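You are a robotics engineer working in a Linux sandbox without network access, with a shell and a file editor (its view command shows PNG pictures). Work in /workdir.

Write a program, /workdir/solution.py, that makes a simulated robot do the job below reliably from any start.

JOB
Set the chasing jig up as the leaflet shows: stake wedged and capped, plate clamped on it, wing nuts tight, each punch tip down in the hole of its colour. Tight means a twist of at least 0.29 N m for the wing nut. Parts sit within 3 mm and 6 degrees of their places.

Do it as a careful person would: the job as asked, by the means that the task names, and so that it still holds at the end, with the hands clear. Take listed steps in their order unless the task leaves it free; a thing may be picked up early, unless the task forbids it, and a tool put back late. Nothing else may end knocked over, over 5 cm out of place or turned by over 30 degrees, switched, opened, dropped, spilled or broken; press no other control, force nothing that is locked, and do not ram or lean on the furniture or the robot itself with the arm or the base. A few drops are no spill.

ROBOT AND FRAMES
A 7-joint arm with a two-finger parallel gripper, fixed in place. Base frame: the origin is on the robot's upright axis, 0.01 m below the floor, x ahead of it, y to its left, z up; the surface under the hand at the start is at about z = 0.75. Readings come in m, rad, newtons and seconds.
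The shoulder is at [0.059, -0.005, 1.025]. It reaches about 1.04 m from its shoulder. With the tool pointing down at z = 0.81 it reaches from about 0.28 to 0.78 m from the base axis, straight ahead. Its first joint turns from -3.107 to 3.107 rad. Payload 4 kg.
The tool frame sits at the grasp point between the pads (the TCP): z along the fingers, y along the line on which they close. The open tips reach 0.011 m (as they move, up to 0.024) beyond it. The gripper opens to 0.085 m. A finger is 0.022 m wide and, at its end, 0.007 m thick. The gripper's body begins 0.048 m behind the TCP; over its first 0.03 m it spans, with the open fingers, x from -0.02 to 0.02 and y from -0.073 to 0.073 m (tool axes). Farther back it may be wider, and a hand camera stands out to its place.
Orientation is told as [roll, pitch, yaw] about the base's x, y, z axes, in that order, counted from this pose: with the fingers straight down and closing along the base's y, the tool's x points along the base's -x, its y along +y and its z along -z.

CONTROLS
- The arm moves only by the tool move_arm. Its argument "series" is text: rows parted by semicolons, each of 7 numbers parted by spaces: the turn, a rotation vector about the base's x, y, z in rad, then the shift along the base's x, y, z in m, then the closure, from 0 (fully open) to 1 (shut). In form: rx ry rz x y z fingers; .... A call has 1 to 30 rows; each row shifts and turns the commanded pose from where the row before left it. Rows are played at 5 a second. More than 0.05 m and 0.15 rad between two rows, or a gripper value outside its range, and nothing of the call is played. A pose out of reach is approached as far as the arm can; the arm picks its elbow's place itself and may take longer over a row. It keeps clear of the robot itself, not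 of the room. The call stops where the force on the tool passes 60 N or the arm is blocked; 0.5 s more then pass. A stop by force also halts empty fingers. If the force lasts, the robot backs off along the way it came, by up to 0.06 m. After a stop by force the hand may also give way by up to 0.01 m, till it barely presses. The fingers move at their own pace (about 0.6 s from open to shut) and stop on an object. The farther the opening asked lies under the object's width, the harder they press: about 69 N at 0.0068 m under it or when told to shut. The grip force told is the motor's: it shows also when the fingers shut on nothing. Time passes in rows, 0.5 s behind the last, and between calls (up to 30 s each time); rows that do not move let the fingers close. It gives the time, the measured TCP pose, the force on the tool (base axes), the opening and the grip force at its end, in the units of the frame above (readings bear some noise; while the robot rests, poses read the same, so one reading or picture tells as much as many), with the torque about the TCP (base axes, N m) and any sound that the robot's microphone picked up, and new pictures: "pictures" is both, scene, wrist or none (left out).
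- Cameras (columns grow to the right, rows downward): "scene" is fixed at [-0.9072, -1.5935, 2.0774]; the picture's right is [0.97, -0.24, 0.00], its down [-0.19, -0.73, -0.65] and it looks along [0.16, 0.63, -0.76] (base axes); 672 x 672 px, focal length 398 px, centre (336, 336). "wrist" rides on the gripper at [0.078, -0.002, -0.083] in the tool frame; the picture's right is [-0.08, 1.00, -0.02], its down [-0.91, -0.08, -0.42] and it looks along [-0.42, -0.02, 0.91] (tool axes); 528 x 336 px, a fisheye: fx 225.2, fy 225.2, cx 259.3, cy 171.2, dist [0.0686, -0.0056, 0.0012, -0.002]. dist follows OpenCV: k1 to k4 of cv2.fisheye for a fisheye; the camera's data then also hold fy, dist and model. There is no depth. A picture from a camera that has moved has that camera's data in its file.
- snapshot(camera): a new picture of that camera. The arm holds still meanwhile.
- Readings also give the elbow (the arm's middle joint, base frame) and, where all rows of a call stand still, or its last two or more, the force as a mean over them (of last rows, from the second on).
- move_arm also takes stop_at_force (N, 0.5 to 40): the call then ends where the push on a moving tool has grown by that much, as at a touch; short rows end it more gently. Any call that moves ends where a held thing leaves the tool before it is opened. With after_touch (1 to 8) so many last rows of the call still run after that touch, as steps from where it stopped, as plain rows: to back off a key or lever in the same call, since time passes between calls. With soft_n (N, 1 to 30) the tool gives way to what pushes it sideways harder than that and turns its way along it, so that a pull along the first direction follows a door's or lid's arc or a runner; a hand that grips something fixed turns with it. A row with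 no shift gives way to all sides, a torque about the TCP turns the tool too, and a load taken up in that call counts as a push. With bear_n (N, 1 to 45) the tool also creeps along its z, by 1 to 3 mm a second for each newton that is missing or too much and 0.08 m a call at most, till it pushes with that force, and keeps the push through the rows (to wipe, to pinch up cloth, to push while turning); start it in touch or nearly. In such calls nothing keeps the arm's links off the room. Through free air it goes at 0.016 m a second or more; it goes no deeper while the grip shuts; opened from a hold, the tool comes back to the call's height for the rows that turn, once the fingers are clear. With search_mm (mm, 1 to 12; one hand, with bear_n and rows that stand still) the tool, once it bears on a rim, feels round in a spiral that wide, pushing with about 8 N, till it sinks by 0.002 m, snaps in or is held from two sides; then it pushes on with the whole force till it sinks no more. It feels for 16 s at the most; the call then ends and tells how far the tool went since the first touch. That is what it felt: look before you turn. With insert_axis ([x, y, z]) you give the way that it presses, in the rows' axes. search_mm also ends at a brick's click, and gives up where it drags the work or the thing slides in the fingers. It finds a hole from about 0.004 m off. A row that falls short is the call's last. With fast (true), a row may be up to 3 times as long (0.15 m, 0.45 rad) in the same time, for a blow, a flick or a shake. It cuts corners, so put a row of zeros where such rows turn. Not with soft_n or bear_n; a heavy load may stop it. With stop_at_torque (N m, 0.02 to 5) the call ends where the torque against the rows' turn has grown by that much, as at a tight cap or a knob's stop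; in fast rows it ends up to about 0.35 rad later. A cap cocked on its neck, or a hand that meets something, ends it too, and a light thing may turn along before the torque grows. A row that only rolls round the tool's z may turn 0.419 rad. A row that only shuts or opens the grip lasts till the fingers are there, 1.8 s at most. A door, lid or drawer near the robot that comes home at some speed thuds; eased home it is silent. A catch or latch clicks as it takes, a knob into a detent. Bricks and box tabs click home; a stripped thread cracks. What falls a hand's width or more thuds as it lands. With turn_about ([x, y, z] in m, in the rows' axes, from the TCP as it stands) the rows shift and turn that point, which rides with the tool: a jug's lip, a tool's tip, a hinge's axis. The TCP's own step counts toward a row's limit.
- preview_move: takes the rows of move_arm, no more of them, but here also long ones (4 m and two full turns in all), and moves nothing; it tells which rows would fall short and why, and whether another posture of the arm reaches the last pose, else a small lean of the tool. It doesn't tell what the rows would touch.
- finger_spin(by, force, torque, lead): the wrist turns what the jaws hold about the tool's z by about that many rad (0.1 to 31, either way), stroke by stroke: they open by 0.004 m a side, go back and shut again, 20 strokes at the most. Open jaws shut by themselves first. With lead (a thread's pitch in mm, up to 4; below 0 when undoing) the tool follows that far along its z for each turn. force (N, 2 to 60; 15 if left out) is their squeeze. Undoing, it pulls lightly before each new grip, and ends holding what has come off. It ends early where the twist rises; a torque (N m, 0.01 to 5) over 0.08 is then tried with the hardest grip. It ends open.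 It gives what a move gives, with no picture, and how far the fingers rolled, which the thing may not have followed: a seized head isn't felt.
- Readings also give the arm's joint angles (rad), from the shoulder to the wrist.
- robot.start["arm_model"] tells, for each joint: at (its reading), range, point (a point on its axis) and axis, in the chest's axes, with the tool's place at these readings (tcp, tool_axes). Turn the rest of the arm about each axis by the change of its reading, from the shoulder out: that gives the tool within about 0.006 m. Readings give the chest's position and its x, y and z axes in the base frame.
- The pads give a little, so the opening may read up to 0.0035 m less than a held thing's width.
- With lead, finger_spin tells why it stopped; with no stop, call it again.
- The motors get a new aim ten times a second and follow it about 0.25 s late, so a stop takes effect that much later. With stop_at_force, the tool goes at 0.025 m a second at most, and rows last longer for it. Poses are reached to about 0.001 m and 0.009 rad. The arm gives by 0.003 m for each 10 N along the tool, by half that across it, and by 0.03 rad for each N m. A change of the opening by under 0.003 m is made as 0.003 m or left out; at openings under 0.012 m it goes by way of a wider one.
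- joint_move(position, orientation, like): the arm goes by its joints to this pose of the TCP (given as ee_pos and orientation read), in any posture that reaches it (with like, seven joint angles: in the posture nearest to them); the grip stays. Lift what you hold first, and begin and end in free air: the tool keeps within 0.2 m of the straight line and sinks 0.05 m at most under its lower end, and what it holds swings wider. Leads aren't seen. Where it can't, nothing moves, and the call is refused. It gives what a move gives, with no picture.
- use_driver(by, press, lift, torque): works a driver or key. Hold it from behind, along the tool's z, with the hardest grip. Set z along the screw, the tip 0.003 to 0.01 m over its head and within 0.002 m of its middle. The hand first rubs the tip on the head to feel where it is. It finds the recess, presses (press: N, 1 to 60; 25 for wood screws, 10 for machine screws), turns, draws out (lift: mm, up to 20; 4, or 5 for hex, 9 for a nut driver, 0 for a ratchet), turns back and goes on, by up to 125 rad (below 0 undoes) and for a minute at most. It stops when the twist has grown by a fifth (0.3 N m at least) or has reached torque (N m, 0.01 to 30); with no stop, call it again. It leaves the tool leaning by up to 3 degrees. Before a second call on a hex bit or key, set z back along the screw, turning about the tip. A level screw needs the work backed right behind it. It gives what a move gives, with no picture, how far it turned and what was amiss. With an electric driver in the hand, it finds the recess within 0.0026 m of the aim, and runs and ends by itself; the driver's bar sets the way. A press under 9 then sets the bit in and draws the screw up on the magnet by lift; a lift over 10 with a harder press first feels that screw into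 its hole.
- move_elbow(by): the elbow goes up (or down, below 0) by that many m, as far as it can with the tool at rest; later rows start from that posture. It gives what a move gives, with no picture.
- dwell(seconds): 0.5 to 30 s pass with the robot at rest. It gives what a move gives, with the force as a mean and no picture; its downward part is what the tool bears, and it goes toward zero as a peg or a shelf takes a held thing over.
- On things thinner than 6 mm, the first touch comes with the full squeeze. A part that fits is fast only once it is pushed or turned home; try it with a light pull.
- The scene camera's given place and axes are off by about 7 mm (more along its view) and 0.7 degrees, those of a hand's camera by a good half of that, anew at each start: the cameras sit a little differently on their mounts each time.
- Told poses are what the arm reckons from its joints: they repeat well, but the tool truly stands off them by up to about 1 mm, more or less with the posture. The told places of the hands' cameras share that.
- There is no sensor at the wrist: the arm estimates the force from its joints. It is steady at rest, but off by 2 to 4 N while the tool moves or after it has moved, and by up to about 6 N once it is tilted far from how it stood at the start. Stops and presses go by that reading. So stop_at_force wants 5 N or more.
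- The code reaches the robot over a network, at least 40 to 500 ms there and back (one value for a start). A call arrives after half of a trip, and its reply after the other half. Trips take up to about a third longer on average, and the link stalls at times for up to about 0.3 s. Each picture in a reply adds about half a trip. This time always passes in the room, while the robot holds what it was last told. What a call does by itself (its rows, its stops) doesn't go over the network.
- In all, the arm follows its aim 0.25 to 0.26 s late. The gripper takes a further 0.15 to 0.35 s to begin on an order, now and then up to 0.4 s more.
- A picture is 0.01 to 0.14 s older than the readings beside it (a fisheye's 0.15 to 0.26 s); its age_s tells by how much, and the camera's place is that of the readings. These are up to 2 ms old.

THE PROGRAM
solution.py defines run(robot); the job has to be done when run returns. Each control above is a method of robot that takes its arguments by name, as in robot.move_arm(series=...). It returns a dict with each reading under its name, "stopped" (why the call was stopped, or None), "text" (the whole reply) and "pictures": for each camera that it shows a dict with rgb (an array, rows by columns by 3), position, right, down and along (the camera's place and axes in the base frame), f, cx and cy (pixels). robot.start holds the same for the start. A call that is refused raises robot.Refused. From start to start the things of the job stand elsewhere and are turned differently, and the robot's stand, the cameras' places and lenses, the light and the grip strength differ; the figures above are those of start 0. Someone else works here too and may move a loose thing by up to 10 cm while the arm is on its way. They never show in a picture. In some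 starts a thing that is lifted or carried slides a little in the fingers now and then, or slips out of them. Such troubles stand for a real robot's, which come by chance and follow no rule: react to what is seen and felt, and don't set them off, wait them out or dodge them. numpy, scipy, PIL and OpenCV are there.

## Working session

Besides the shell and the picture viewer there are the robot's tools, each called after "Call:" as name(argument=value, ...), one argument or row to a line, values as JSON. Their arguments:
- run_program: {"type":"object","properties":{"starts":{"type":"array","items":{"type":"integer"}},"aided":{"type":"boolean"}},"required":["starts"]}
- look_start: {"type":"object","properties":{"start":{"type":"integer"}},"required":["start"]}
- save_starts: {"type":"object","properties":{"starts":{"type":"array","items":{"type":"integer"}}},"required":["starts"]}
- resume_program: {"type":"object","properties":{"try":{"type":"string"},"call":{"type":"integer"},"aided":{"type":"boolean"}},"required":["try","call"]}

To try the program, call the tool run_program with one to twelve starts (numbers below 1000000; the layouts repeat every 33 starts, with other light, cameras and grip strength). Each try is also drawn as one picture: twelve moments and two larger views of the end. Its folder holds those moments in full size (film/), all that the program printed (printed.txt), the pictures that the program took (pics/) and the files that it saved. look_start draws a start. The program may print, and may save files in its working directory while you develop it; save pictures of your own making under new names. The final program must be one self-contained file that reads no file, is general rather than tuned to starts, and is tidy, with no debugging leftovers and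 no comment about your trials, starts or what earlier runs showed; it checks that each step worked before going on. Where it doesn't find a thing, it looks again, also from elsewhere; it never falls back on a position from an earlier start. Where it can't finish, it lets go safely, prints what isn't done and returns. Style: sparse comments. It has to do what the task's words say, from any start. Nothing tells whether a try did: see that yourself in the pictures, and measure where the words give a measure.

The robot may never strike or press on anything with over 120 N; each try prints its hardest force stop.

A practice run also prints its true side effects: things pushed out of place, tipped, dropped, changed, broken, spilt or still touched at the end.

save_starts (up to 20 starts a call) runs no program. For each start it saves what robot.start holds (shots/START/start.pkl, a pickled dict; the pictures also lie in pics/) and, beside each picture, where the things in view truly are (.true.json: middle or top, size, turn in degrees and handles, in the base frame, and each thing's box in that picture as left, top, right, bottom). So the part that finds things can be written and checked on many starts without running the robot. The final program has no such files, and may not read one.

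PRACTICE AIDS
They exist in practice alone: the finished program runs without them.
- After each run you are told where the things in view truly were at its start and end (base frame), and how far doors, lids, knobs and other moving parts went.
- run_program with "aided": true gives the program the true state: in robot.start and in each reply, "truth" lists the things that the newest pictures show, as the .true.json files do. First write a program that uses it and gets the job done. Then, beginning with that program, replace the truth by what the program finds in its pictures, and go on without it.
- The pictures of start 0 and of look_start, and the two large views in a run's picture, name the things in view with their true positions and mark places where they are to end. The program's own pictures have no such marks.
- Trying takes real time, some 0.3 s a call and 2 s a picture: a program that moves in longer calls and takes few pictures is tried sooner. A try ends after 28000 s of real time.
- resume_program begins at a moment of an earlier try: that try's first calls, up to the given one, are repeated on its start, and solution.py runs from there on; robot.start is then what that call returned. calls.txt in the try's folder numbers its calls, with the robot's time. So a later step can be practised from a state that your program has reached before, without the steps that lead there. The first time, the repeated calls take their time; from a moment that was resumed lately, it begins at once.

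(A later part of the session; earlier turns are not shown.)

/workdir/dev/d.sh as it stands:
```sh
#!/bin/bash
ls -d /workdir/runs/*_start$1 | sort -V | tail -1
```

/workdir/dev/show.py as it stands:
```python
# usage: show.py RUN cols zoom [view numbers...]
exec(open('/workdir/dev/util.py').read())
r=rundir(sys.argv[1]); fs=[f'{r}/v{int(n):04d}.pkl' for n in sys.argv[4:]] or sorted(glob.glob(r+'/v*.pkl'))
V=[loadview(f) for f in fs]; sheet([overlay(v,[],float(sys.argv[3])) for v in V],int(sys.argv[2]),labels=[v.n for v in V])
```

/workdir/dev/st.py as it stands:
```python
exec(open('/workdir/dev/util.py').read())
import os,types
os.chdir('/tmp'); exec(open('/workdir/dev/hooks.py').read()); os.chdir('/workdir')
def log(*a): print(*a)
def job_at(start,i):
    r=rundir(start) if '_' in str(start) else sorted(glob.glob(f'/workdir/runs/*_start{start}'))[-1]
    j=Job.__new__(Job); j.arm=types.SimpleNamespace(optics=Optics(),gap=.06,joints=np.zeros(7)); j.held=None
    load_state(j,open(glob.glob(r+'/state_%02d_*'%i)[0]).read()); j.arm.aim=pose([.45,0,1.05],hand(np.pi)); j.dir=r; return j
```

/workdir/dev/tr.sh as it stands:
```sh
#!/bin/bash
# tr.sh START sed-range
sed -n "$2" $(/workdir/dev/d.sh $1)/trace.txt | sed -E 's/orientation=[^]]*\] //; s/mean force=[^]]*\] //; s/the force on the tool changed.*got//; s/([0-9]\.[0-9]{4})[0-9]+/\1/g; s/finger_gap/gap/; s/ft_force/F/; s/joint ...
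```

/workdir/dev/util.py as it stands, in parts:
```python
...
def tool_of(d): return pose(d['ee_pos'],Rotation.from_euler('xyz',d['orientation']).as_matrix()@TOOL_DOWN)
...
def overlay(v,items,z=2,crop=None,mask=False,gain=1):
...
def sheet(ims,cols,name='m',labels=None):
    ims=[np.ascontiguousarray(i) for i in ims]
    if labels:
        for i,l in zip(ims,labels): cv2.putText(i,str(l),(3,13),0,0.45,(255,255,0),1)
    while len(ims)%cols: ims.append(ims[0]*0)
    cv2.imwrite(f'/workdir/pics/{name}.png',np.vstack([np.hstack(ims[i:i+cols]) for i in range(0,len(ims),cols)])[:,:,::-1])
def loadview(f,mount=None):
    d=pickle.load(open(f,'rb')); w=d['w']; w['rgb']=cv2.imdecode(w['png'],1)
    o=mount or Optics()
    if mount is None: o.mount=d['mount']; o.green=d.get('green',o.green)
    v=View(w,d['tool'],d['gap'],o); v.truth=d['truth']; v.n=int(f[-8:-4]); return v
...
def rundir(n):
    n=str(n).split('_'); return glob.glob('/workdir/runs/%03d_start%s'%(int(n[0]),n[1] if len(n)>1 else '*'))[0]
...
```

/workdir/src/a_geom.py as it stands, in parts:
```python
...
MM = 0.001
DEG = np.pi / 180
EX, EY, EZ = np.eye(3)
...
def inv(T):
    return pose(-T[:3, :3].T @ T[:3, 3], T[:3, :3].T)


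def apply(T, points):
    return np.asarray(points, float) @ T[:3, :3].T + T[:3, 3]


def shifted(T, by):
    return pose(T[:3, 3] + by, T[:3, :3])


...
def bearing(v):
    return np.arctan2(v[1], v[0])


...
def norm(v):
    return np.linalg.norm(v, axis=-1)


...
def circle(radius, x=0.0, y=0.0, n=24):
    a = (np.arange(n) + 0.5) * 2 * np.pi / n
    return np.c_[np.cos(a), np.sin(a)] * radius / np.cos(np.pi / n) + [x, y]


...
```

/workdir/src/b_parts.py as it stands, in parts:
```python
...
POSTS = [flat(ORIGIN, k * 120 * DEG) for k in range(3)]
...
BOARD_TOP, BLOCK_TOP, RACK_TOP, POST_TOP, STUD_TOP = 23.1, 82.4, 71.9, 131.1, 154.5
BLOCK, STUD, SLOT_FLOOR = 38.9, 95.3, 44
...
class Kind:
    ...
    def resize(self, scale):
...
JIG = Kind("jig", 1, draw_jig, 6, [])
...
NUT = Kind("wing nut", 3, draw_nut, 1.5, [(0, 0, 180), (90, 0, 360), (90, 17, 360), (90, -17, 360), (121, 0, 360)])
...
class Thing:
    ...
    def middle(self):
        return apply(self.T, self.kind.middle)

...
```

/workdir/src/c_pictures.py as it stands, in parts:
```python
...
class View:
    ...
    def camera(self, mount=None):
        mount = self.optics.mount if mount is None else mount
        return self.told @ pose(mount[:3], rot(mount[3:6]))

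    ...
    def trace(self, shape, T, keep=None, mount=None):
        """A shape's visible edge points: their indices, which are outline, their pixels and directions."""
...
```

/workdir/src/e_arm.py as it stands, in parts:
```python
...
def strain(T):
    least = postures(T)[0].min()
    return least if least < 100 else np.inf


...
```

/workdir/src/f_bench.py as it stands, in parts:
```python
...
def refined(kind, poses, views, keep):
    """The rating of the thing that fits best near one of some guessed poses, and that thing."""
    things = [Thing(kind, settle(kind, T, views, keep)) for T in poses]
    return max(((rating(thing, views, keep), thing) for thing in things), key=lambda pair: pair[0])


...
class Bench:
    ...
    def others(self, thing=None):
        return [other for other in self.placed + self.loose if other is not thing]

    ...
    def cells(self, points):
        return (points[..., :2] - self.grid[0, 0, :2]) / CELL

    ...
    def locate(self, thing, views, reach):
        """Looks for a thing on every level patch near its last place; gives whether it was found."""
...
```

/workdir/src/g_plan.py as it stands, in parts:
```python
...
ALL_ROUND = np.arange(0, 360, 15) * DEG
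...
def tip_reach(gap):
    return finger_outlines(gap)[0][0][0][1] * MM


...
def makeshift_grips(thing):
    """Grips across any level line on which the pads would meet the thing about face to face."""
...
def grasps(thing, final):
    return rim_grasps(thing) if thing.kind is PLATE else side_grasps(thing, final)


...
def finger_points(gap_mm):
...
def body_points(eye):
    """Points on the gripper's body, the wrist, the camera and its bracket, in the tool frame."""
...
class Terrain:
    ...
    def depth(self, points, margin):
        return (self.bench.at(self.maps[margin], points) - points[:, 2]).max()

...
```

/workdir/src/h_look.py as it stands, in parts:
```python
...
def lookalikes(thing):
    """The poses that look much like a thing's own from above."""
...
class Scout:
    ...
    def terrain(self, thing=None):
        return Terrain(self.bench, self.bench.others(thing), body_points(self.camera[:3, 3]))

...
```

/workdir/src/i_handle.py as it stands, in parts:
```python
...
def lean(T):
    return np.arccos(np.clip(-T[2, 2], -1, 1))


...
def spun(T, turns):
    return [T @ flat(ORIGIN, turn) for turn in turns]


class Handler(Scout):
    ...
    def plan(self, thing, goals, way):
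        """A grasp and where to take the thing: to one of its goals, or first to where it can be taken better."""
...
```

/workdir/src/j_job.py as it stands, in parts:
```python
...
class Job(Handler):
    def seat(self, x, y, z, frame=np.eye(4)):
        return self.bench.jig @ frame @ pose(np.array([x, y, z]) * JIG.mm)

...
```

View /workdir/pics/m.png

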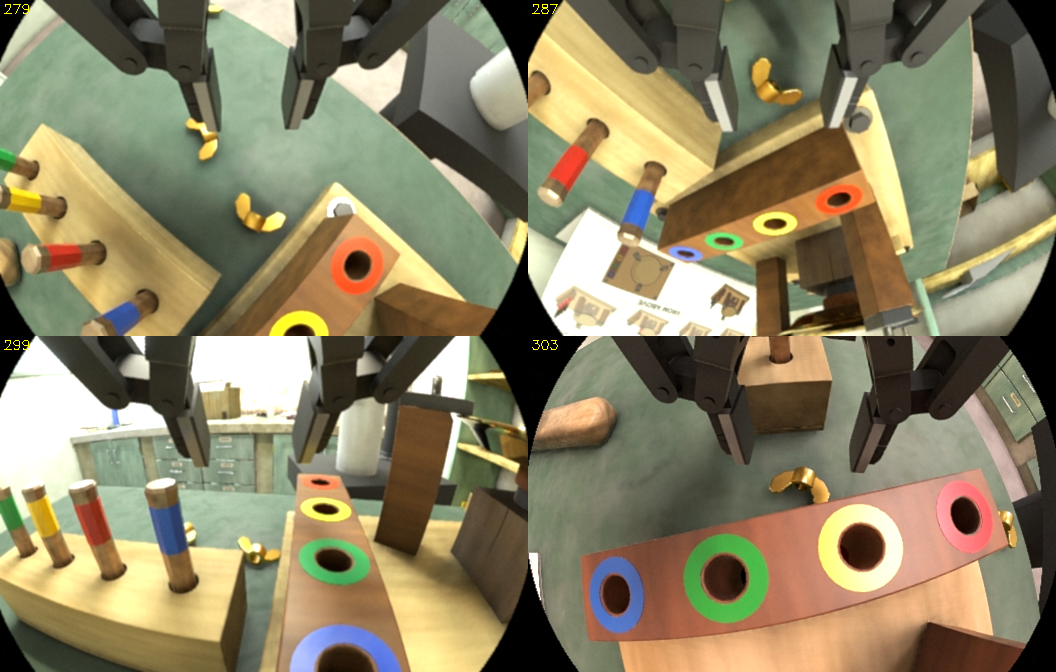

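```bash
cd /workdir && grep -n "" runs/030_start5/log.txt | sed -n '/===== 11/,$p' | cut -c1-170 | head -60; dev/tr.sh 5 '296,310p' 260
```

```text
101:[275] ===== 11 start wing nut 1 t 572.6 cpu 46
102:[279] locate wing nut 0.04 0.85 rest 90/0 8 | err [-0.1 -0.9 -1.7] yaw -1.1 tilt 90 
103:[281]   slant rest 90/0 | err [-0.6 -0.8 -1.7] yaw -0.8 tilt 90 
104:[281] plan wing nut inf
105:[281]   detour righted 8.91
106:[287] hover wing nut 0.88 [1.  0.1 0. ] | err [ 0.4 -0.7 -1.7] yaw -1.6 tilt 90 
107:[290] gripped wing nut -11.8 0.1 lean 70
108:[292] TROUBLE the wing nut was not gripped
109:[295] locate wing nut 0.04 0.84 rest 90/17 8 | err [ 0.2 -0.4 -0.6] yaw 0.5 tilt 90 
110:[299]   slant rest 90/17 | err [ 0.1 -0.4 -0.6] yaw 0.5 tilt 90 
111:[299] plan wing nut inf
112:[299] TROUBLE the wing nut can't be taken where it lies
113:[303] locate wing nut 0.04 0.86 rest 90/17 8 | err [ 0.1 -0.9 -0.6] yaw 0.0 tilt 90 
114:[307]   slant rest 90/17 | err [-0.2 -0.8 -0.6] yaw -0.2 tilt 90 
115:[307] plan wing nut inf
116:[307] TROUBLE the wing nut can't be taken where it lies
117:[311] locate wing nut 0.04 0.87 rest 90/17 8 | err [ 0.1 -0.8 -0.6] yaw -0.5 tilt 90 
118:[315]   slant rest 90/17 | err [-0.1 -0.7 -0.6] yaw -0.4 tilt 90 
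119:[315] plan wing nut inf
120:[315] TROUBLE the wing nut can't be taken where it lies
121:[319] locate wing nut 0.04 0.85 rest 90/17 8 | err [ 0.2 -0.7 -0.6] yaw 0.4 tilt 90 
122:[323]   slant rest 90/17 | err [ 0.1 -0.6 -0.6] yaw 0.8 tilt 90 
123:[323] plan wing nut inf
124:[323] TROUBLE the wing nut can't be taken where it lies
125:[327] locate wing nut 0.04 0.87 rest 90/17 8 | err [-0.  -0.8 -0.6] yaw 0.5 tilt 90 
126:[331]   slant rest 90/17 | err [-0.2 -0.7 -0.6] yaw 0.0 tilt 90 
127:[331] plan wing nut inf
128:[331] TROUBLE the wing nut can't be taken where it lies
129:[335] locate wing nut 0.04 0.88 rest 90/17 8 | err [ 0.3 -0.8 -0.6] yaw 0.7 tilt 90 
130:[338]   slant rest 90/17 | err [-0.  -0.8 -0.6] yaw 0.0 tilt 90 
131:[338] plan wing nut inf
132:[338] TROUBLE the wing nut can't be taken where it lies
133:[341] locate wing nut 0.04 0.88 rest 90/17 8 | err [ 0.4 -0.8 -0.6] yaw 0.4 tilt 90 
134:[344]   slant rest 90/16 | err [ 0.  -0.9 -0.6] yaw -0.2 tilt 90 
135:[344] plan wing nut inf
136:[344] TROUBLE the wing nut can't be taken where it lies
137:[347] locate wing nut 0.04 0.88 rest 90/17 8 | err [-0.  -0.8 -0.6] yaw -0.1 tilt 90 
138:[351]   slant rest 90/17 | err [-0.1 -0.6 -0.6] yaw 0.2 tilt 90 
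139:[351] plan wing nut inf
140:[351] TROUBLE the wing nut can't be taken where it lies
141:[355] locate wing nut 0.04 0.87 rest 90/17 8 | err [-0.  -0.7 -0.6] yaw -0.2 tilt 90 
142:[359]   slant rest 90/17 | err [-0.1 -0.6 -0.6] yaw 0.2 tilt 90 
143:[359] plan wing nut inf
144:[359] TROUBLE the wing nut can't be taken where it lies
145:[359] Traceback (most recent call last):
146:  File "solution.py", line 1579, in fetch
147:    grasp, target, final = self.plan(thing, goals, way)
148:                           ~~~~~~~~~^^^^^^^^^^^^^^^^^^^
149:  File "solution.py", line 1410, in plan
150:    raise Trouble(f"the {kind.name} can't be taken where it lies")
151:<run_path>.Trouble: the wing nut can't be taken where it lies
152:
153:[360] ===== end t 741.3
154:[363] END stake | err [ 0.1 -0.8 -1.2] yaw -0.4 tilt 0 
155:[363] END wedge | err [-1.3 -0.8 -1. ] yaw -0.4 tilt 0 
156:[363] END cap | err [ 0.1 -1.8  0.2] yaw 32.6 tilt 0 
157:[363] END plate | err [ 1.  -0.4 -0.3] yaw 26.6 tilt 0 
158:[363] END dog | err [-0.1 -1.3 -0.2] yaw -0.4 tilt 0 
159:[363] END dog | err [-0.6 -0.6 -0.2] yaw -0.4 tilt 0 
160:[363] END dog | err [-0.1 -0.5 -0.2] yaw -0.4 tilt 0 
296 move_arm {'n': 1, 'd': [0.0, 0.0, 40.0], 'g': 45.1} -> ee_pos=[0.3392, -0.2986, 0.8876] F=[-0.6, 0.3, -1.0] torque=[0.14, -0.24, -0.07] gap=0.0451 g=0.1 q=[-0.93, 0.494, -0.005, 1.778, -0.162, 0.983, 2.334] joints allow=[6.283, -2.094]
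297 joint_move {'position': [0.4090, -0.2434, 0.8876], 'orientation': [0.0, -0.6981, 3.1415], 'like': [-0.4180, 0.9014, -8.0995e-17, 1.2087, 0.2657, 1.6816, 0.3581]} -> ee_pos=[0.4088, -0.2434, 0.8882] F=[-0.6, -1.1, -0.7] torque=[0.23, -0.12, -0.17] gap=0.045
298 move_arm {'n': 1, 'd': [0.3, -0.1, -15.1], 'g': 45.1} -> ee_pos=[0.4092, -0.2436, 0.8731] F=[-0.2, -0.7, 1.8] torque=[0.17, -0.38, -0.21] gap=0.0451 g=0.0 q=[-0.419, 0.92, 0.002, 1.22, 0.267, 1.651, 0.353] joints allow=[4.363, -3.142]
299 move_arm {'pictures': 'wrist', 'n': 1, 'd': [0.0, 0.0, 0.0], 'g': 45.1} -> ee_pos=[0.4091, -0.2436, 0.8731] F=[-0.3, -0.7, 1.8] torque=[0.17, -0.38, -0.22] gap=0.0451 g=0.0 q=[-0.419, 0.92, 0.002, 1.222, 0.267, 1.651, 0.353] joints allow=[4.363, -3.142]
300 move_arm {'n': 1, 'd': [0.0, 0.0, 14.4], 'g': 45.1} -> ee_pos=[0.4098, -0.2437, 0.8877] F=[0.6, -0.7, 0.3] torque=[0.09, -0.26, -0.3] gap=0.0451 g=0.1 q=[-0.417, 0.901, 0.002, 1.208, 0.267, 1.681, 0.361] joints allow=[4.363, -3.142]
301 joint_move {'position': [0.3035, -0.2684, 0.8874], 'orientation': [0.0, 0.1745, -2.6179], 'like': [-0.9824, 0.3396, 2.3019e-16, 2.0495, -0.2549, 0.7573, 1.6922]} -> ee_pos=[0.3037, -0.2688, 0.8879] F=[-0.9, -0.4, -0.2] torque=[0.16, -0.05, -0.11] gap=0.045
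302 move_arm {'n': 1, 'd': [-0.1, 0.4, -40.4], 'g': 45.1} -> ee_pos=[0.3039, -0.2682, 0.8472] F=[0.2, -0.4, 1.7] torque=[0.23, 0.05, -0.14] gap=0.0451 g=0.0 q=[-1.025, 0.428, -0.052, 2.096, -0.262, 0.627, 1.721] joints allow=[5.76, -2.793]
303 move_arm {'pictures': 'wrist', 'n': 1, 'd': [0.0, 0.0, 0.0], 'g': 45.1} -> ee_pos=[0.3037, -0.2681, 0.8473] F=[0.2, 0.0, 1.8] torque=[0.22, 0.03, -0.2] gap=0.0451 g=0.0 q=[-1.025, 0.426, -0.051, 2.096, -0.262, 0.627, 1.721] joints allow=[5.76, -2.793]
304 move_arm {'n': 1, 'd': [0.0, 0.0, 40.0], 'g': 45.1} -> ee_pos=[0.3032, -0.2682, 0.888] F=[-1.5, -0.5, -0.3] torque=[0.15, -0.22, -0.29] gap=0.0451 g=0.0 q=[-1.016, 0.34, -0.037, 2.046, -0.236, 0.759, 1.682] joints allow=[5.76, -2.967]
305 joint_move {'position': [0.3432, -0.2423, 0.8874], 'orientation': [0.0, -0.3490, 3.1415], 'like': [-0.5570, 0.5509, 9.1453e-17, 1.7312, 0.1979, 1.1662, 0.4507]} -> ee_pos=[0.3429, -0.2424, 0.8876] F=[-1.1, -1.2, -1.0] torque=[0.3, -0.37, -0.26] gap=0.0451 
306 move_arm {'n': 1, 'd': [0.3, 0.1, -34.5], 'g': 45.1} -> ee_pos=[0.3434, -0.2427, 0.8531] F=[-1.0, -0.3, 1.7] torque=[0.29, -0.46, 0.01] gap=0.0451 g=0.1 q=[-0.545, 0.613, 0.023, 1.759, 0.194, 1.082, 0.442] joints allow=[4.887, -3.491]
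307 move_arm {'pictures': 'wrist', 'n': 1, 'd': [0.0, 0.0, 0.0], 'g': 45.1} -> ee_pos=[0.3433, -0.2426, 0.8534] F=[-0.7, -0.3, 1.8] torque=[0.22, -0.36, -0.04] gap=0.0451 g=0.1 q=[-0.545, 0.611, 0.023, 1.763, 0.194, 1.08, 0.442] joints allow=[4.887, -3.491]
308 move_arm {'n': 1, 'd': [0.0, 0.0, 34.4], 'g': 45.1} -> ee_pos=[0.3435, -0.2424, 0.8877] F=[-1.9, 1.5, 0.4] torque=[-0.11, -0.5, -0.22] gap=0.0451 g=0.0 q=[-0.546, 0.553, 0.019, 1.728, 0.188, 1.169, 0.459] joints allow=[4.887, -3.491]
309 joint_move {'position': [0.3032, -0.2687, 0.8874], 'orientation': [0.0, 0.1745, -2.6179], 'like': [-0.9836, 0.3399, 5.2128e-18, 2.0490, -0.2549, 0.7576, 1.6933]} -> ee_pos=[0.3034, -0.2687, 0.8874] F=[0.3, 0.4, -1.0] torque=[0.07, -0.08, -0.13] gap=0.0451 
310 move_arm {'n': 1, 'd': [-0.1, -0.1, -39.9], 'g': 45.1} -> ee_pos=[0.3031, -0.2688, 0.8478] F=[-0.8, 0.7, 1.5] torque=[-0.1, -0.18, -0.03] gap=0.0451 g=0.0 q=[-1.016, 0.424, -0.031, 2.1, -0.284, 0.627, 1.749] joints allow=[5.76, -2.793]
```

```bash
cd /workdir && ls runs/030_start5/v*.pkl | tail -30 | tr '\n' ' '; cat dev/util.py | head -80
```

```text
runs/030_start5/v0242.pkl runs/030_start5/v0248.pkl runs/030_start5/v0254.pkl runs/030_start5/v0258.pkl runs/030_start5/v0261.pkl runs/030_start5/v0264.pkl runs/030_start5/v0269.pkl runs/030_start5/v0275.pkl runs/030_start5/v0279.pkl runs/030_start5/v0281.pkl runs/030_start5/v0287.pkl runs/030_start5/v0295.pkl runs/030_start5/v0299.pkl runs/030_start5/v0303.pkl runs/030_start5/v0307.pkl runs/030_start5/v0311.pkl runs/030_start5/v0315.pkl runs/030_start5/v0319.pkl runs/030_start5/v0323.pkl runs/030_start5/v0327.pkl runs/030_start5/v0331.pkl runs/030_start5/v0335.pkl runs/030_start5/v0338.pkl runs/030_start5/v0341.pkl runs/030_start5/v0344.pkl runs/030_start5/v0347.pkl runs/030_start5/v0351.pkl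 runs/030_start5/v0355.pkl runs/030_start5/v0359.pkl runs/030_start5/v0363.pkl import sys,glob,pickle,functools,time,json
for f in sorted(glob.glob('/workdir/src/[a-y]_*.py')): exec(compile(open(f).read(),f,'exec'))
np.set_printoptions(precision=4,suppress=True,linewidth=160)
def tool_of(d): return pose(d['ee_pos'],Rotation.from_euler('xyz',d['orientation']).as_matrix()@TOOL_DOWN)
def told(w):
    u,_,vt=np.linalg.svd(np.array([w['right'],w['down'],w['along']]).T); return pose(w['position'],u@vt)
def oldview(f,start,mount,gap=0.085):
    st=pickle.load(open(f'/workdir/shots/{start}/start.pkl','rb'))
    X=inv(told(st['pictures']['wrist']))@tool_of(st)
    w=pickle.load(open(f,'rb'))['pictures']['wrist']
    return View(w,told(w)@X,gap,mount)
def overlay(v,items,z=2,crop=None,mask=False,gain=1):
    im=np.clip(v.rgb*gain,0,255).astype(np.uint8)
    x0=y0=0
    if crop is not None:
        c,h=crop; c=v.project(c); x0=int(np.clip(c[0]-h,0,528-2*h)); y0=int(np.clip(c[1]-h,0,336-2*h)); im=im[y0:y0+2*h,x0:x0+2*h]
    im=cv2.resize(im,None,fx=z,fy=z,interpolation=cv2.INTER_CUBIC)
    for sh,T,s in items:
        i,_=sh.visible(apply(inv(T),v.eye)/s)
        for u in v.project(apply(T,sh.points[i]*s)):
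            cv2.circle(im,tuple(np.round(((u-[x0,y0]+.5)*z-.5)*8).astype(int)),7,(0,255,255),-1,cv2.LINE_AA,3)
    if mask:
        cs,_=cv2.findContours((v.clear>0).astype(np.uint8),cv2.RETR_LIST,cv2.CHAIN_APPROX_NONE)
        cv2.polylines(im,[((c-[x0,y0]+.5)*z).astype(np.int32) for c in cs],True,(255,0,255))
    return np.ascontiguousarray(im[::-1,::-1])
def sheet(ims,cols,name='m',labels=None):
    ims=[np.ascontiguousarray(i) for i in ims]
    if labels:
        for i,l in zip(ims,labels): cv2.putText(i,str(l),(3,13),0,0.45,(255,255,0),1)
    while len(ims)%cols: ims.append(ims[0]*0)
    cv2.imwrite(f'/workdir/pics/{name}.png',np.vstack([np.hstack(ims[i:i+cols]) for i in range(0,len(ims),cols)])[:,:,::-1])
def loadview(f,mount=None):
    d=pickle.load(open(f,'rb')); w=d['w']; w['rgb']=cv2.imdecode(w['png'],1)
    o=mount or Optics()
    if mount is None: o.mount=d['mount']; o.green=d.get('green',o.green)
    v=View(w,d['tool'],d['gap'],o); v.truth=d['truth']; v.n=int(f[-8:-4]); return v
def lastrun(k=1): return sorted(glob.glob('/workdir/runs/*'),key=lambda s:int(s.split('/')[-1].split('_')[0]))[-k]
def rundir(n):
    n=str(n).split('_'); return glob.glob('/workdir/runs/%03d_start%s'%(int(n[0]),n[1] if len(n)>1 else '*'))[0]
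def ortho(v,T,half,px=400,grid=5,gain=1):
    g=(np.arange(px)-px/2+.5)/px*2*half
    X,Y=np.meshgrid(g,-g); P=apply(T,np.stack([X,Y,0*X],-1)*MM)
    im=np.clip(cv2.remap(v.rgb,v.project(P).astype(np.float32),None,cv2.INTER_CUBIC)*gain,0,255).astype(np.uint8)
    if grid:
      for x in np.arange(-(half//grid)*grid,half,grid):
        for y in np.arange(-(half//grid)*grid,half,grid):
            cv2.circle(im,(int(px/2+x*px/2/half),int(px/2-y*px/2/half)),2 if x==0 or y==0 else 1,(255,0,255) if x==0 or y==0 else (0,255,255),-1)
    return im
def alltruth(V,start=None):
    T={}
    L=[t for v in V for t in v.truth or []]
    if start is not None and start<33:
        for c in ('scene','wrist'): L+=json.load(open(f'/workdir/shots/{start}/pics/000_{c}.true.json'))['things']
    for t in L: T[(t['name'],round(t['centre'][0],2),round(t['centre'][1],2))]=t
    return list(T.values())
def survey_run(r):
    mount=Optics(); V=[loadview(f,mount) for f in sorted(glob.glob(rundir(r)+'/v*.pkl'))]; JIG.resize(1)
    F=max([Fit(JIG.shape,[V[0]],sized_pose,g,[.02,.02,.003,.1,.1],[8,6,4,3]) for g in jig_guesses(V[0],.745)],key=lambda f:f.quality)
    F=Fit(JIG.shape,V,sized_pose,np.r_[F.x,np.zeros(6)],[.01,.01,.02,.05,.05]+[.004]*3+[.007]*3,[10,8,6,4,3,2,2],calibrate=True)
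    mount.mount=F.x[5:]
    for v in V: del v.clear
    mount.green=np.median([v.table_colour() for v in V],0)
    for k in KINDS: k.resize(F.x[4])
    return V,flat(F.x[:3],F.x[3]),F.x[4]
TN={'keeper':'keeper','stake':'steel','wedge':'wedge','cap':'cap','plate':'plate','dog':'dog','nut':'nut','wing nut':'nut','stand':'stand','punch stand':'stand','punch':'banded'}
def nearest(TT,kind,p):
    L=[t for t in TT if TN[kind.name] in t['name']]
    if not L: return None,np.ones(3)*9
    t=min(L,key=lambda t:norm(t['centre']-p)); return t,(p-t['centre'])
SURVEYS=['13_0','13_13']+['14_%d'%s for s in (2,6,7,8,11,16,18,19,21,24,26,27)]
```

```bash
cd /workdir && cat > /tmp/a.py <<'E'
exec(open('/workdir/dev/st.py').read())
r=rundir('30_5')
for n in (279,287,295):
    v=loadview(r+'/v%04d.pkl'%n); print(n,[(t['centre'],t['size'],t['yaw'],t['tilt'],t['foot_top_z']) for t in v.truth if 'nut' in t['name'] and abs(t['centre'][0]-.35)<.02 and abs(t['centre'][1]+.246)<.02])
j=job_at('30_5',11); j.shunned=[]
nut=min([t for t in j.bench.loose if t.kind is NUT],key=lambda t:norm(t.middle[:2]-[.35,-.246]))
V=[loadview(r+'/v%04d.pkl'%n) for n in (295,299)]
j.bench.locate(nut,V[:1],.04)
ter=j.terrain(nut)
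print('scale',JIG.mm,'z',j.bench.z)
G=list(grasps(nut,False)); print(len(G))
for g in makeshift_grips(nut): print(round(g.cost,2),np.round(g.point,1),round(bearing(nut.T[:3,:3]@g.lines[0])/DEG),round(g.width,1))
rows=[]
for g in G:
    T=g.tool; f,b=apply(T,finger_points(round(g.opening/MM))),apply(T,ter.body)
    rows.append((round(g.cost,1),round(bearing(T[:3,1])/DEG),round(lean(T)/DEG),round(g.opening/MM),round(ter.depth(f,0)/MM),round(ter.depth(b,1)/MM),round(strain(T),1)))
for x in sorted(rows,key=lambda x:max(x[4],x[5]))[:25]: print(x)
h=ter.maps[0]; c=np.round(j.bench.cells(nut.middle)).astype(int)
im=np.clip((h[c[0]-100:c[0]+100,c[1]-100:c[1]+100]-j.bench.z)*2000,0,255).astype(np.uint8); im=cv2.resize(im[::-1,::-1],None,fx=3,fy=3,interpolation=0); cv2.circle(im,(300,300),28,255)
cv2.imwrite('pics/m.png',im)
E
python3 /tmp/a.py
```

```text
279 [([0.35, -0.246, 0.756], [0.041, 0.016, 0.021], -91.0, 90, [0.747, 0.764])]
287 [([0.35, -0.246, 0.756], [0.041, 0.016, 0.021], -91.0, 90, [0.747, 0.764])]
295 [([0.348, -0.239, 0.755], [0.041, 0.016, 0.021], -109.0, 90, [0.742, 0.769])]
locate wing nut 0.04 0.84 rest 90/17 8 
scale 0.001053273581477045 z 0.7465407330779168
1160
1.37 [-0.4 -1.3 10.4] 90 37.0
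1.87 [ 0.2  0.8 17. ] 90 37.0
1.54 [-1.3 -4.2  4. ] 90 35.3
2.32 [-1.9 -6.5  6. ] 105 32.7
1.78 [-0.6 -1.9 12.2] 120 30.7
1.68 [ 1.3  4.3 15.4] 120 26.8
2.28 [-2.1 -6.9  7.5] 120 30.7
2.21 [-2.4 -8.1  9.8] -165 15.1
1.9 [2.1 7.  7. ] -150 31.3
2.08 [ 0.5  1.8 10.8] -135 35.9
1.77 [1.7 5.7 5. ] -135 33.8
2.58 [-0.4 -1.2 17.1] -135 35.9
1.0 [ 0.3  0.9 10.1] -120 37.3
1.5 [0.8 2.8 3.3] -120 36.0
1.5 [-0.1 -0.4 17. ] -120 37.3
1.0 [-0.1 -0.3  9.9] -105 37.6
1.5 [-0.2 -0.8  2.9] -105 37.1
1.5 [ 0.   0.1 16.9] -105 37.6
(np.float64(4.2), -60, 70, 36, 9, -9, np.float64(1.8))
(np.float64(4.0), -60, 60, 36, 10, -25, np.float64(1.3))
(np.float64(3.7), 120, 50, 36, 11, 1, np.float64(0.0))
(np.float64(3.7), -60, 50, 36, 11, -40, np.float64(0.8))
(np.float64(3.4), 120, 40, 36, 13, -21, np.float64(0.0))
(np.float64(3.4), -60, 40, 36, 13, -52, np.float64(0.3))
(np.float64(3.2), 120, 30, 36, 15, -43, np.float64(0.0))
(np.float64(3.2), -60, 30, 36, 15, -53, np.float64(0.1))
(np.float64(3.3), -60, 60, 44, 15, -25, np.float64(1.3))
(np.float64(3.5), -60, 70, 44, 15, -9, np.float64(1.8))
(np.float64(3.4), 30, 30, 41, 15, -2, np.float64(0.4))
(np.float64(3.0), 120, 50, 44, 16, 1, np.float64(0.0))
(np.float64(3.0), -60, 50, 44, 16, -40, np.float64(0.8))
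(np.float64(2.7), 120, 40, 44, 17, -21, np.float64(0.0))
(np.float64(2.7), -60, 40, 44, 17, -52, np.float64(0.3))
(np.float64(2.7), 30, 30, 49, 18, -2, np.float64(0.4))
(np.float64(2.4), 30, 20, 49, 22, -26, np.float64(0.2))
(np.float64(3.1), 30, 20, 41, 23, -26, np.float64(0.2))
(np.float64(3.3), 120, 60, 44, 15, 24, np.float64(0.0))
(np.float64(4.0), 120, 60, 36, 10, 24, np.float64(0.0))
(np.float64(2.9), 120, 20, 36, 24, -62, np.float64(0.1))
(np.float64(2.9), -60, 20, 36, 24, -39, np.float64(0.1))
(np.float64(3.3), 45, 30, 44, 26, 20, np.float64(0.6))
(np.float64(2.9), 30, 40, 49, 28, 19, np.float64(0.5))
(np.float64(2.2), -150, 10, 49, 29, 23, np.float64(0.0))
```

View /workdir/pics/m.png

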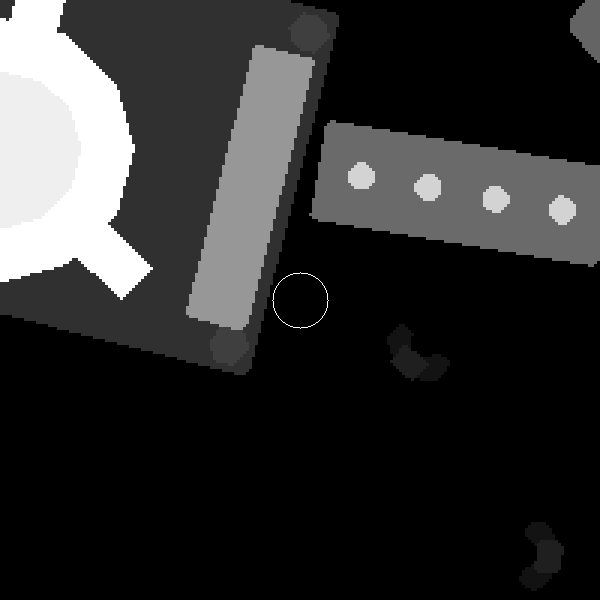

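```bash
cd /workdir && sed -n '284,293p' runs/030_start5/trace.txt | sed -E 's/([0-9]\.[0-9]{4})[0-9]+/\1/g' | cut -c1-420; cat > /tmp/a.py <<'E'
exec(open('/workdir/dev/st.py').read())
r=rundir('30_5')
j=job_at('30_5',11); j.shunned=[]
nut=min([t for t in j.bench.loose if t.kind is NUT],key=lambda t:norm(t.middle[:2]-[.35,-.246]))
V=[loadview(r+'/v%04d.pkl'%n) for n in (279,281,287)]
j.bench.locate(nut,V[:1],.04); nut.T=refined(NUT,lookalikes(nut),V[:2],None)[1].T
g,T,f=j.plan(nut,spun(j.seat(STUD,0,STUD_TOP-4,POSTS[0]),ALL_ROUND),-EZ)
print(g.cost,g.tool,g.width,g.opening); print(g.hold)
tip=tip_reach(g.width)
print('pad corners in nut frame',apply(inv(g.hold),[[x,0,z] for x in(-.011,.011) for z in (tip,tip-.02)])/MM)
print('pad corners z',(apply(g.tool,[[x,0,z] for x in(-.011,.011) for z in (tip,tip-.02)])[:,2]-j.bench.z)/MM)
sheet([overlay(v,[(NUT.shape,nut.T,1)],5,crop=(nut.middle,50)) for v in V],3)
E
python3 /tmp/a.py
```

```text
284 joint_move {'position': [0.3323, -0.2617, 0.9267], 'orientation': [-1.1386e-12, 1.2217, -2.3561], 'like': [-1.6083, 0.8630, -0.2771, 1.7721, -0.7383, 1.4270, 2.6004]} -> ee_pos=[0.333, -0.2619, 0.9273] orientation=[-0.003, 1.22, -2.359] ft_force=[0.1, 1.1, 0.5] torque=[0.13, 0.37, -0.2] finger_gap=0.0333 grip_force=0.1 joint angles=[-1.627, 0.874, -0.304, 1.765, -0.723, 1.415, 2.585]
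285 move_arm {'n': 3, 'd': [-0.6, 0.2, -120.5], 'g': 33.4} -> ee_pos=[0.3319, -0.2615, 0.8059] orientation=[-0.003, 1.225, -2.36] ft_force=[-0.1, 2.1, 0.9] torque=[-0.04, 0.21, -0.01] finger_gap=0.0333 grip_force=0.1 joint angles=[-1.602, 1.141, -0.262, 1.716, -0.7, 1.271, 2.744] joints allow=[6.283, -1.92]
286 move_arm {'n': 1, 'd': [0.0, 0.0, 0.0], 'g': 45.1} -> ee_pos=[0.3318, -0.2614, 0.8061] orientation=[-0.005, 1.224, -2.362] ft_force=[0.1, 2.3, 0.6] mean force=[0.07, 2.38, 0.66] torque=[0.05, 0.19, -0.1] finger_gap=0.0451 grip_force=0.0 joint angles=[-1.602, 1.14, -0.262, 1.716, -0.7, 1.269, 2.742] joints allow=[6.283, -1.92]
287 move_arm {'pictures': 'wrist', 'n': 1, 'd': [0.0, 0.0, 0.0], 'g': 45.1} -> ee_pos=[0.3318, -0.2614, 0.8061] orientation=[-0.005, 1.224, -2.36] ft_force=[0.2, 2.4, 0.7] mean force=[0.11, 2.36, 0.61] torque=[0.05, 0.19, -0.1] finger_gap=0.0451 grip_force=0.1 joint angles=[-1.602, 1.14, -0.262, 1.716, -0.7, 1.269, 2.742] joints allow=[6.283, -1.92]
288 move_arm {'stop_at_force': 9, 'n': 2, 'd': [0.6, 0.1, -40.0], 'g': 45.1} -> ee_pos=[0.3326, -0.2606, 0.7676] orientation=[-0.002, 1.213, -2.358] ft_force=[-0.4, 2.7, 6.9] torque=[-0.22, 0.65, 0.07] finger_gap=0.0451 grip_force=0.1 joint angles=[-1.597, 1.22, -0.255, 1.688, -0.693, 1.222, 2.779] joints allow=[6.283, -1.745]
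289 move_arm {'n': 1, 'd': [0.0, -1.0, -1.0], 'g': 45.1} -> ee_pos=[0.3328, -0.2608, 0.7682] orientation=[0.002, 1.218, -2.36] ft_force=[-1.1, 4.9, 10.4] torque=[-0.41, 0.99, -0.42] finger_gap=0.0451 grip_force=0.0 joint angles=[-1.6, 1.223, -0.257, 1.688, -0.695, 1.223, 2.78] joints allow=[6.283, -1.745]
290 move_arm {'n': 1, 'd': [0.0, 0.0, 0.0], 'g': 17.1} -> ee_pos=[0.3326, -0.2608, 0.7682] orientation=[-0.005, 1.218, -2.364] ft_force=[-1.9, 4.2, 9.1] mean force=[-1.7, 4.3, 9.0] torque=[-0.39, 0.73, -0.46] finger_gap=0.0173 grip_force=0.1 joint angles=[-1.599, 1.223, -0.257, 1.684, -0.693, 1.227, 2.777] joints allow=[6.283, -1.745]
291 move_arm {'n': 1, 'd': [0.0, 0.0, 0.0], 'g': 45.1} -> ee_pos=[0.3325, -0.2607, 0.7681] orientation=[-0.005, 1.216, -2.364] ft_force=[-1.0, 1.7, 1.9] mean force=[-0.95, 1.67, 1.88] torque=[-0.15, 0.37, -0.22] finger_gap=0.0451 grip_force=0.0 joint angles=[-1.599, 1.222, -0.257, 1.686, -0.693, 1.223, 2.777] joints allow=[6.283, -1.745]
292 move_arm {'n': 2, 'd': [0.0, 0.0, 40.0], 'g': 45.1} -> ee_pos=[0.3323, -0.2619, 0.8055] orientation=[0.002, 1.239, -2.358] ft_force=[-0.2, 0.3, 0.2] torque=[0.12, 0.04, -0.17] finger_gap=0.0451 grip_force=0.1 joint angles=[-1.614, 1.154, -0.274, 1.71, -0.695, 1.271, 2.742] joints allow=[6.283, -1.92]
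293 move_arm {'n': 1, 'd': [0.0, 0.0, 40.0], 'g': 45.1} -> ee_pos=[0.3319, -0.262, 0.8458] orientation=[-0.001, 1.236, -2.362] ft_force=[0.6, 2.3, -1.3] torque=[0.26, -0.18, -0.31] finger_gap=0.0451 grip_force=0.1 joint angles=[-1.623, 1.063, -0.29, 1.74, -0.7, 1.309, 2.693] joints allow=[6.109, -1.92]
locate wing nut 0.04 0.85 rest 90/0 8 
plan wing nut inf
  detour righted 8.91
3.5523223042287775 [[ 0.2418  0.7071  0.6645  0.3324]
 [ 0.2418 -0.7071  0.6645 -0.2617]
 [ 0.9397 -0.     -0.342   0.7668]
 [ 0.      0.      0.      1.    ]] 0.029144537780387406 0.045144537780387406
[[-0.9406 -0.2459 -0.2341 -0.0015]
 [ 0.0025  0.6845 -0.729   0.0091]
 [ 0.3395 -0.6863 -0.6432  0.0322]
 [ 0.      0.      0.      1.    ]]
pad corners in nut frame [[  6.0365   1.817   14.2587]
 [ -0.754   15.5423  27.1237]
 [-14.6566  -3.5929   9.108 ]
 [-21.4471  10.1323  21.973 ]]
pad corners z [ 1.7731  8.6135 22.4464 29.2868]
```

View /workdir/pics/m.png

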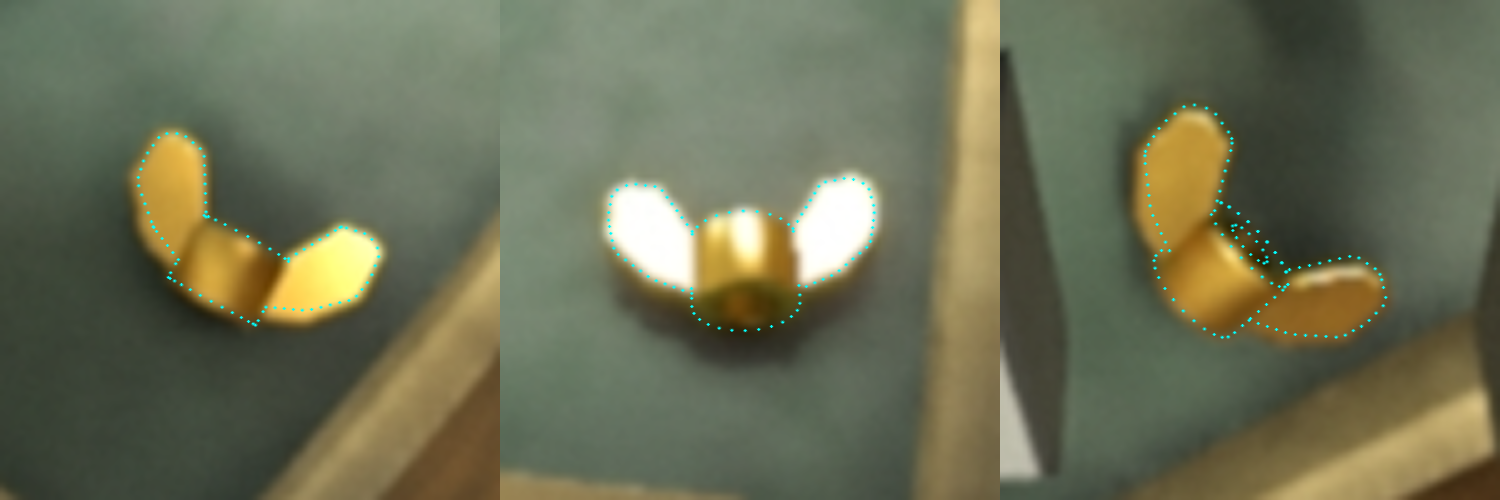

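```bash
cd /workdir && sed -n '301,306p' runs/030_start49/trace.txt | sed -E 's/([0-9]\.[0-9]{4})[0-9]+/\1/g' | cut -c1-420; grep -E "^\[(29[0-9]|3[012][0-9])\]" runs/030_start49/log.txt | cut -c1-150; cat > /tmp/a.py <<'E'
exec(open('/workdir/dev/st.py').read())
import re
def call(r,n):
    l=[x for x in open(rundir(r)+'/trace.txt') if x.startswith('%d '%n)][0]
    g=lambda k: eval(re.search(k+r'=(\[[^]]*\]|[0-9.]+)',l.split('->')[1]).group(1))
    return tool_of(dict(ee_pos=g('ee_pos'),orientation=g('orientation'))),g('finger_gap'),np.array(g('ft_force')),np.array(g('torque'))
for r,n,st in (('30_49',304,11),('30_5',289,11)):
    j=job_at(r,st); T,gap,F,M=call(r,n)
    print(r,'lean',lean(T)/DEG,'F tool',F@T[:3,:3],'M tool',M@T[:3,:3],'z',T[2,3]-j.bench.z)
    for name,P in (('fingers',finger_points(round(gap/MM))),('body',body_points(j.camera[:3,3]))):
        W=apply(T,P)
        out=[(W[:,2].min()-j.bench.z,'table',P[W[:,2].argmin()]/MM)]
        for t in j.bench.others():
            q=apply(inv(t.T),W); d=np.min([(q@pl[:,:3].T+pl[:,3]).max(1) for pl in t.kind.shape.planes],0)
            out.append((d.min(),t.kind.name,P[d.argmin()]/MM))
        print(name,[(round(a/MM,1),b,c.round()) for a,b,c in sorted(out,key=lambda x:x[0])[:3]])
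E
python3 /tmp/a.py
```

```text
301 move_arm {'n': 2, 'd': [-0.1, -0.2, -59.8], 'g': 34.2} -> ee_pos=[0.5274, 0.1695, 0.8127] orientation=[-0.002, 0.169, -1.311] ft_force=[0.8, 0.5, 0.4] torque=[-0.01, 0.13, 0.06] finger_gap=0.0344 grip_force=0.1 joint angles=[0.239, 0.716, -0.002, 1.649, -0.237, 0.796, 1.759] joints allow=[5.585, -2.443]
302 move_arm {'n': 1, 'd': [0.0, 0.0, 0.0], 'g': 55.1} -> ee_pos=[0.5274, 0.1696, 0.8131] orientation=[-0.002, 0.169, -1.311] ft_force=[1.7, 0.8, -0.3] mean force=[1.43, 0.89, -0.38] torque=[-0.05, 0.22, 0.07] finger_gap=0.0552 grip_force=0.0 joint angles=[0.239, 0.716, -0.002, 1.649, -0.237, 0.796, 1.759] joints allow=[5.585, -2.443]
303 move_arm {'pictures': 'wrist', 'n': 1, 'd': [0.0, 0.0, 0.0], 'g': 55.1} -> ee_pos=[0.5275, 0.1696, 0.8131] orientation=[-0.002, 0.169, -1.311] ft_force=[1.7, 0.8, -0.2] mean force=[1.71, 0.82, -0.24] torque=[-0.05, 0.23, 0.07] finger_gap=0.0552 grip_force=0.0 joint angles=[0.239, 0.716, -0.002, 1.649, -0.237, 0.796, 1.759] joints allow=[5.585, -2.443]
304 move_arm {'stop_at_force': 9, 'n': 2, 'd': [0.2, -0.6, -40.0], 'g': 55.1} -> stopped=stopped in row 2: the force on the tool changed by as much as was asked; the commanded pose now lies on the row's line, as far along as the tool got ee_pos=[0.5312, 0.1701, 0.7839] orientation=[0.009, 0.162, -1.308] ft_force=[0.8, 1.1, -0.6] torque=[-0.1, 0.25, -0.1] finger_gap=0.0552 grip_force=0.1 joint angles=[0.236, 0.768, -0
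305 move_arm {'n': 2, 'd': [0.0, 0.0, 40.0], 'g': 55.1} -> ee_pos=[0.5309, 0.1699, 0.8237] orientation=[0.009, 0.166, -1.309] ft_force=[1.0, 0.2, -0.4] torque=[0.18, 0.31, 0.11] finger_gap=0.0552 grip_force=0.0 joint angles=[0.234, 0.698, -0.012, 1.642, -0.218, 0.81, 1.74] joints allow=[5.585, -2.443]
306 move_arm {'n': 1, 'd': [0.0, 0.0, 20.0], 'g': 55.1} -> ee_pos=[0.5307, 0.1702, 0.8437] orientation=[0.007, 0.164, -1.309] ft_force=[2.2, 0.6, -0.5] torque=[-0.02, 0.34, 0.14] finger_gap=0.0552 grip_force=0.0 joint angles=[0.236, 0.667, -0.01, 1.623, -0.209, 0.859, 1.726] joints allow=[5.585, -2.443]
[290] confirm dog 0.94 [-0.6  0.7  0. ] | err [ 0.6 -0.7 -0.6] yaw 0.5 tilt 0 
[290] ===== 11 start wing nut 1 t 568.2 cpu 46
[294] locate wing nut 0.04 1.03 rest 90/0 8 | err [-0.2 -1.4 -1.1] yaw 0.7 tilt 90 
[298]   slant rest 90/0 | err [-1.1 -1.2 -1.1] yaw -0.4 tilt 90 
[298] plan wing nut inf
[298]   detour crosswise 3.61
[303] hover wing nut 0.87 [ 0.3 -0.9 -0. ] | err [-0.8 -2.1 -1.1] yaw -0.9 tilt 90 
[305] TROUBLE the wing nut was not gripped
[308] locate wing nut 0.04 1.03 rest 90/-17 8 | err [-0.4 -1.2 -1.1] yaw 0.4 tilt 90 
[312]   slant rest 90/0 | err [-0.2 -0.9 -1.1] yaw 0.4 tilt 90 
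[312] plan wing nut inf
[312]   detour crosswise 3.84
[317] hover wing nut 0.84 [ 0.3 -0.3 -0. ] | err [ 0.1 -1.1 -1.1] yaw -2.0 tilt 90 
[320] gripped wing nut 0.3 48.8 lean 0
[321] ref [-0.  0. -0.] 
[326] reseat wing nut 1.23 1.22 [-0.8  0.3 -0.9] [-0.  -1.1  0.1] | err [-0.2  1.6 -1. ] yaw 3.4 tilt 91  gap 0.0
[327] set down 0.1
30_49 lean 9.296103856688145 F tool [0.7464 1.0517 0.7394] M tool [ 0.2478 -0.0329  0.1415] z 0.03711547013118055
fingers [(np.float64(7.6), 'wing nut', array([  4., -28.,  20.])), (np.float64(10.7), 'jig', array([ 11., -35.,  20.])), (np.float64(14.0), 'punch stand', array([-20.,  50., -22.]))]
body [(np.float64(16.0), 'punch', array([-36.,   8., -84.])), (np.float64(28.1), 'jig', array([ 29., -23., -66.])), (np.float64(41.2), 'punch stand', array([-36.,  -8., -66.]))]
30_5 lean 69.78630163960291 F tool [10.6823 -4.2507 -1.0956] M tool [-0.2537 -0.9926  0.5245] z 0.021659266922083198
fingers [(np.float64(3.7), 'table', array([-11., -30.,  22.])), (np.float64(4.7), 'wing nut', array([-20.,  19., -32.])), (np.float64(7.7), 'wing nut', array([-11.,  22.,  14.]))]
body [(np.float64(8.0), 'wing nut', array([-29.,  23., -66.])), (np.float64(10.7), 'table', array([-36.,  -8., -66.])), (np.float64(25.9), 'wing nut', array([ -48.,  -11., -174.]))]
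```

```bash
cd /workdir && cat >> /tmp/a.py <<'E'
for r,ns,st in (('30_5',(287,295),11),('30_49',(303,308),11)):
    j=job_at(r,st)
    for n in ns:
        v=loadview(rundir(r)+'/v%04d.pkl'%n); print(n,[(t['name'][:9],t['centre'],t['yaw']) for t in v.truth if any(k in t['name'] for k in('nut','stand','banded'))])
    print('mine',[(t.kind.name,t.middle.round(3),round(bearing(t.T[:3,2])/DEG)) for t in j.bench.loose])
j=job_at('30_49',11); T,gap,F,M=call('30_49',303)
for dz in (25,30,35,40):
  T2=shifted(T,[0.0002,-.0006,-dz*MM])
  for name,P in (('fingers',finger_points(round(gap/MM))),('body',body_points(j.camera[:3,3]))):
        W=apply(T2,P)
        out=[(W[:,2].min()-j.bench.z,'table',P[W[:,2].argmin()]/MM)]
        for t in j.bench.others():
            q=apply(inv(t.T),W); d=np.min([(q@pl[:,:3].T+pl[:,3]).max(1) for pl in t.kind.shape.planes],0)
            out.append((d.min(),t.kind.name,P[d.argmin()]/MM))
        print(dz,name,[(float(round(a/MM,1)),b,c.round()) for a,b,c in sorted(out,key=lambda x:x[0])[:3]])
E
python3 /tmp/a.py | tail -14; python3 dev/show.py 30_49 2 1 294 298 303 308
```

```text
287 [('red bande', [0.423, -0.325, 0.803], 160.0), ('yellow ba', [0.416, -0.37, 0.803], -105.0), ('blue band', [0.431, -0.281, 0.803], 100.0), ('wing nut', [0.35, -0.246, 0.756], -91.0), ('wing nut', [0.312, -0.317, 0.756], 52.0), ('punch sta', [0.42, -0.348, 0.774], -99.0)]
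295 [('red bande', [0.423, -0.325, 0.803], 160.0), ('yellow ba', [0.416, -0.37, 0.803], -105.0), ('blue band', [0.431, -0.281, 0.803], 100.0), ('wing nut', [0.348, -0.239, 0.755], -109.0), ('wing nut', [0.312, -0.317, 0.756], 52.0), ('punch sta', [0.42, -0.348, 0.774], -99.0)]
mine [('keeper', array([0.569, 0.129, 0.767]), 0), ('punch stand', array([ 0.419, -0.349,  0.773]), 0), ('punch', array([ 0.408, -0.416,  0.803]), 0), ('punch', array([ 0.415, -0.371,  0.803]), 0), ('punch', array([ 0.423, -0.326,  0.803]), 0), ('punch', array([ 0.43 , -0.282,  0.803]), 0), ('wing nut', array([ 0.35 , -0.247,  0.754]), 178), ('wing nut', array([ 0.31 , -0.317,  0.754]), -39), ('wing nut', array([ 0.177, -0.402,  0.754]), 84)]
303 [('yellow ba', [0.564, 0.106, 0.806], -122.0), ('wing nut', [0.349, 0.148, 0.756], 163.0), ('wing nut', [0.525, 0.176, 0.756], -179.0), ('punch sta', [0.593, 0.042, 0.775], -66.0)]
308 [('yellow ba', [0.564, 0.106, 0.806], -122.0), ('green ban', [0.584, 0.063, 0.806], -118.0), ('blue band', [0.603, 0.02, 0.806], 31.0), ('wing nut', [0.349, 0.148, 0.756], 163.0), ('wing nut', [0.525, 0.176, 0.756], -179.0), ('punch sta', [0.593, 0.042, 0.775], -66.0)]
mine [('keeper', array([0.353, 0.616, 0.768]), 0), ('punch stand', array([0.593, 0.042, 0.774]), 0), ('punch', array([ 0.622, -0.022,  0.805]), 0), ('punch', array([0.603, 0.02 , 0.805]), 0), ('punch', array([0.583, 0.063, 0.805]), 0), ('punch', array([0.564, 0.106, 0.805]), 0), ('wing nut', array([0.755, 0.034, 0.755]), 132), ('wing nut', array([0.525, 0.175, 0.755]), 91), ('wing nut', array([0.348, 0.147, 0.755]), 73)]
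25 fingers [(9.5, 'jig', array([ 11., -35.,  20.])), (10.7, 'wing nut', array([-4., 28., 20.])), (14.2, 'punch stand', array([-20.,  50., -22.]))]
25 body [(16.5, 'punch', array([-36.,   8., -84.])), (30.6, 'jig', array([ 16., -33., -66.])), (44.4, 'punch', array([ -48.,   11., -120.]))]
30 fingers [(7.1, 'wing nut', array([ 4., 28., 20.])), (9.5, 'jig', array([ 11., -35.,  20.])), (14.2, 'punch stand', array([-20.,  50., -22.]))]
30 body [(16.5, 'punch', array([-36.,   8., -84.])), (27.7, 'jig', array([ 29., -23., -66.])), (40.1, 'punch stand', array([-36.,   8., -66.]))]
35 fingers [(6.9, 'wing nut', array([ 11., -28.,  20.])), (9.5, 'table', array([-11.,  35.,  20.])), (9.5, 'jig', array([ 11., -35.,  20.]))]
35 body [(16.3, 'punch', array([ -36.,    8., -102.])), (22.7, 'jig', array([ 29., -23., -66.])), (35.1, 'punch stand', array([-36.,   8., -66.]))]
40 fingers [(4.5, 'table', array([-11.,  35.,  20.])), (6.4, 'wing nut', array([11., 28., 13.])), (9.5, 'jig', array([ 11., -35.,  20.]))]
40 body [(13.7, 'punch', array([ -36.,    8., -102.])), (18.9, 'jig', array([ 36.,  -8., -66.])), (30.1, 'punch stand', array([-36.,   8., -66.]))]
```

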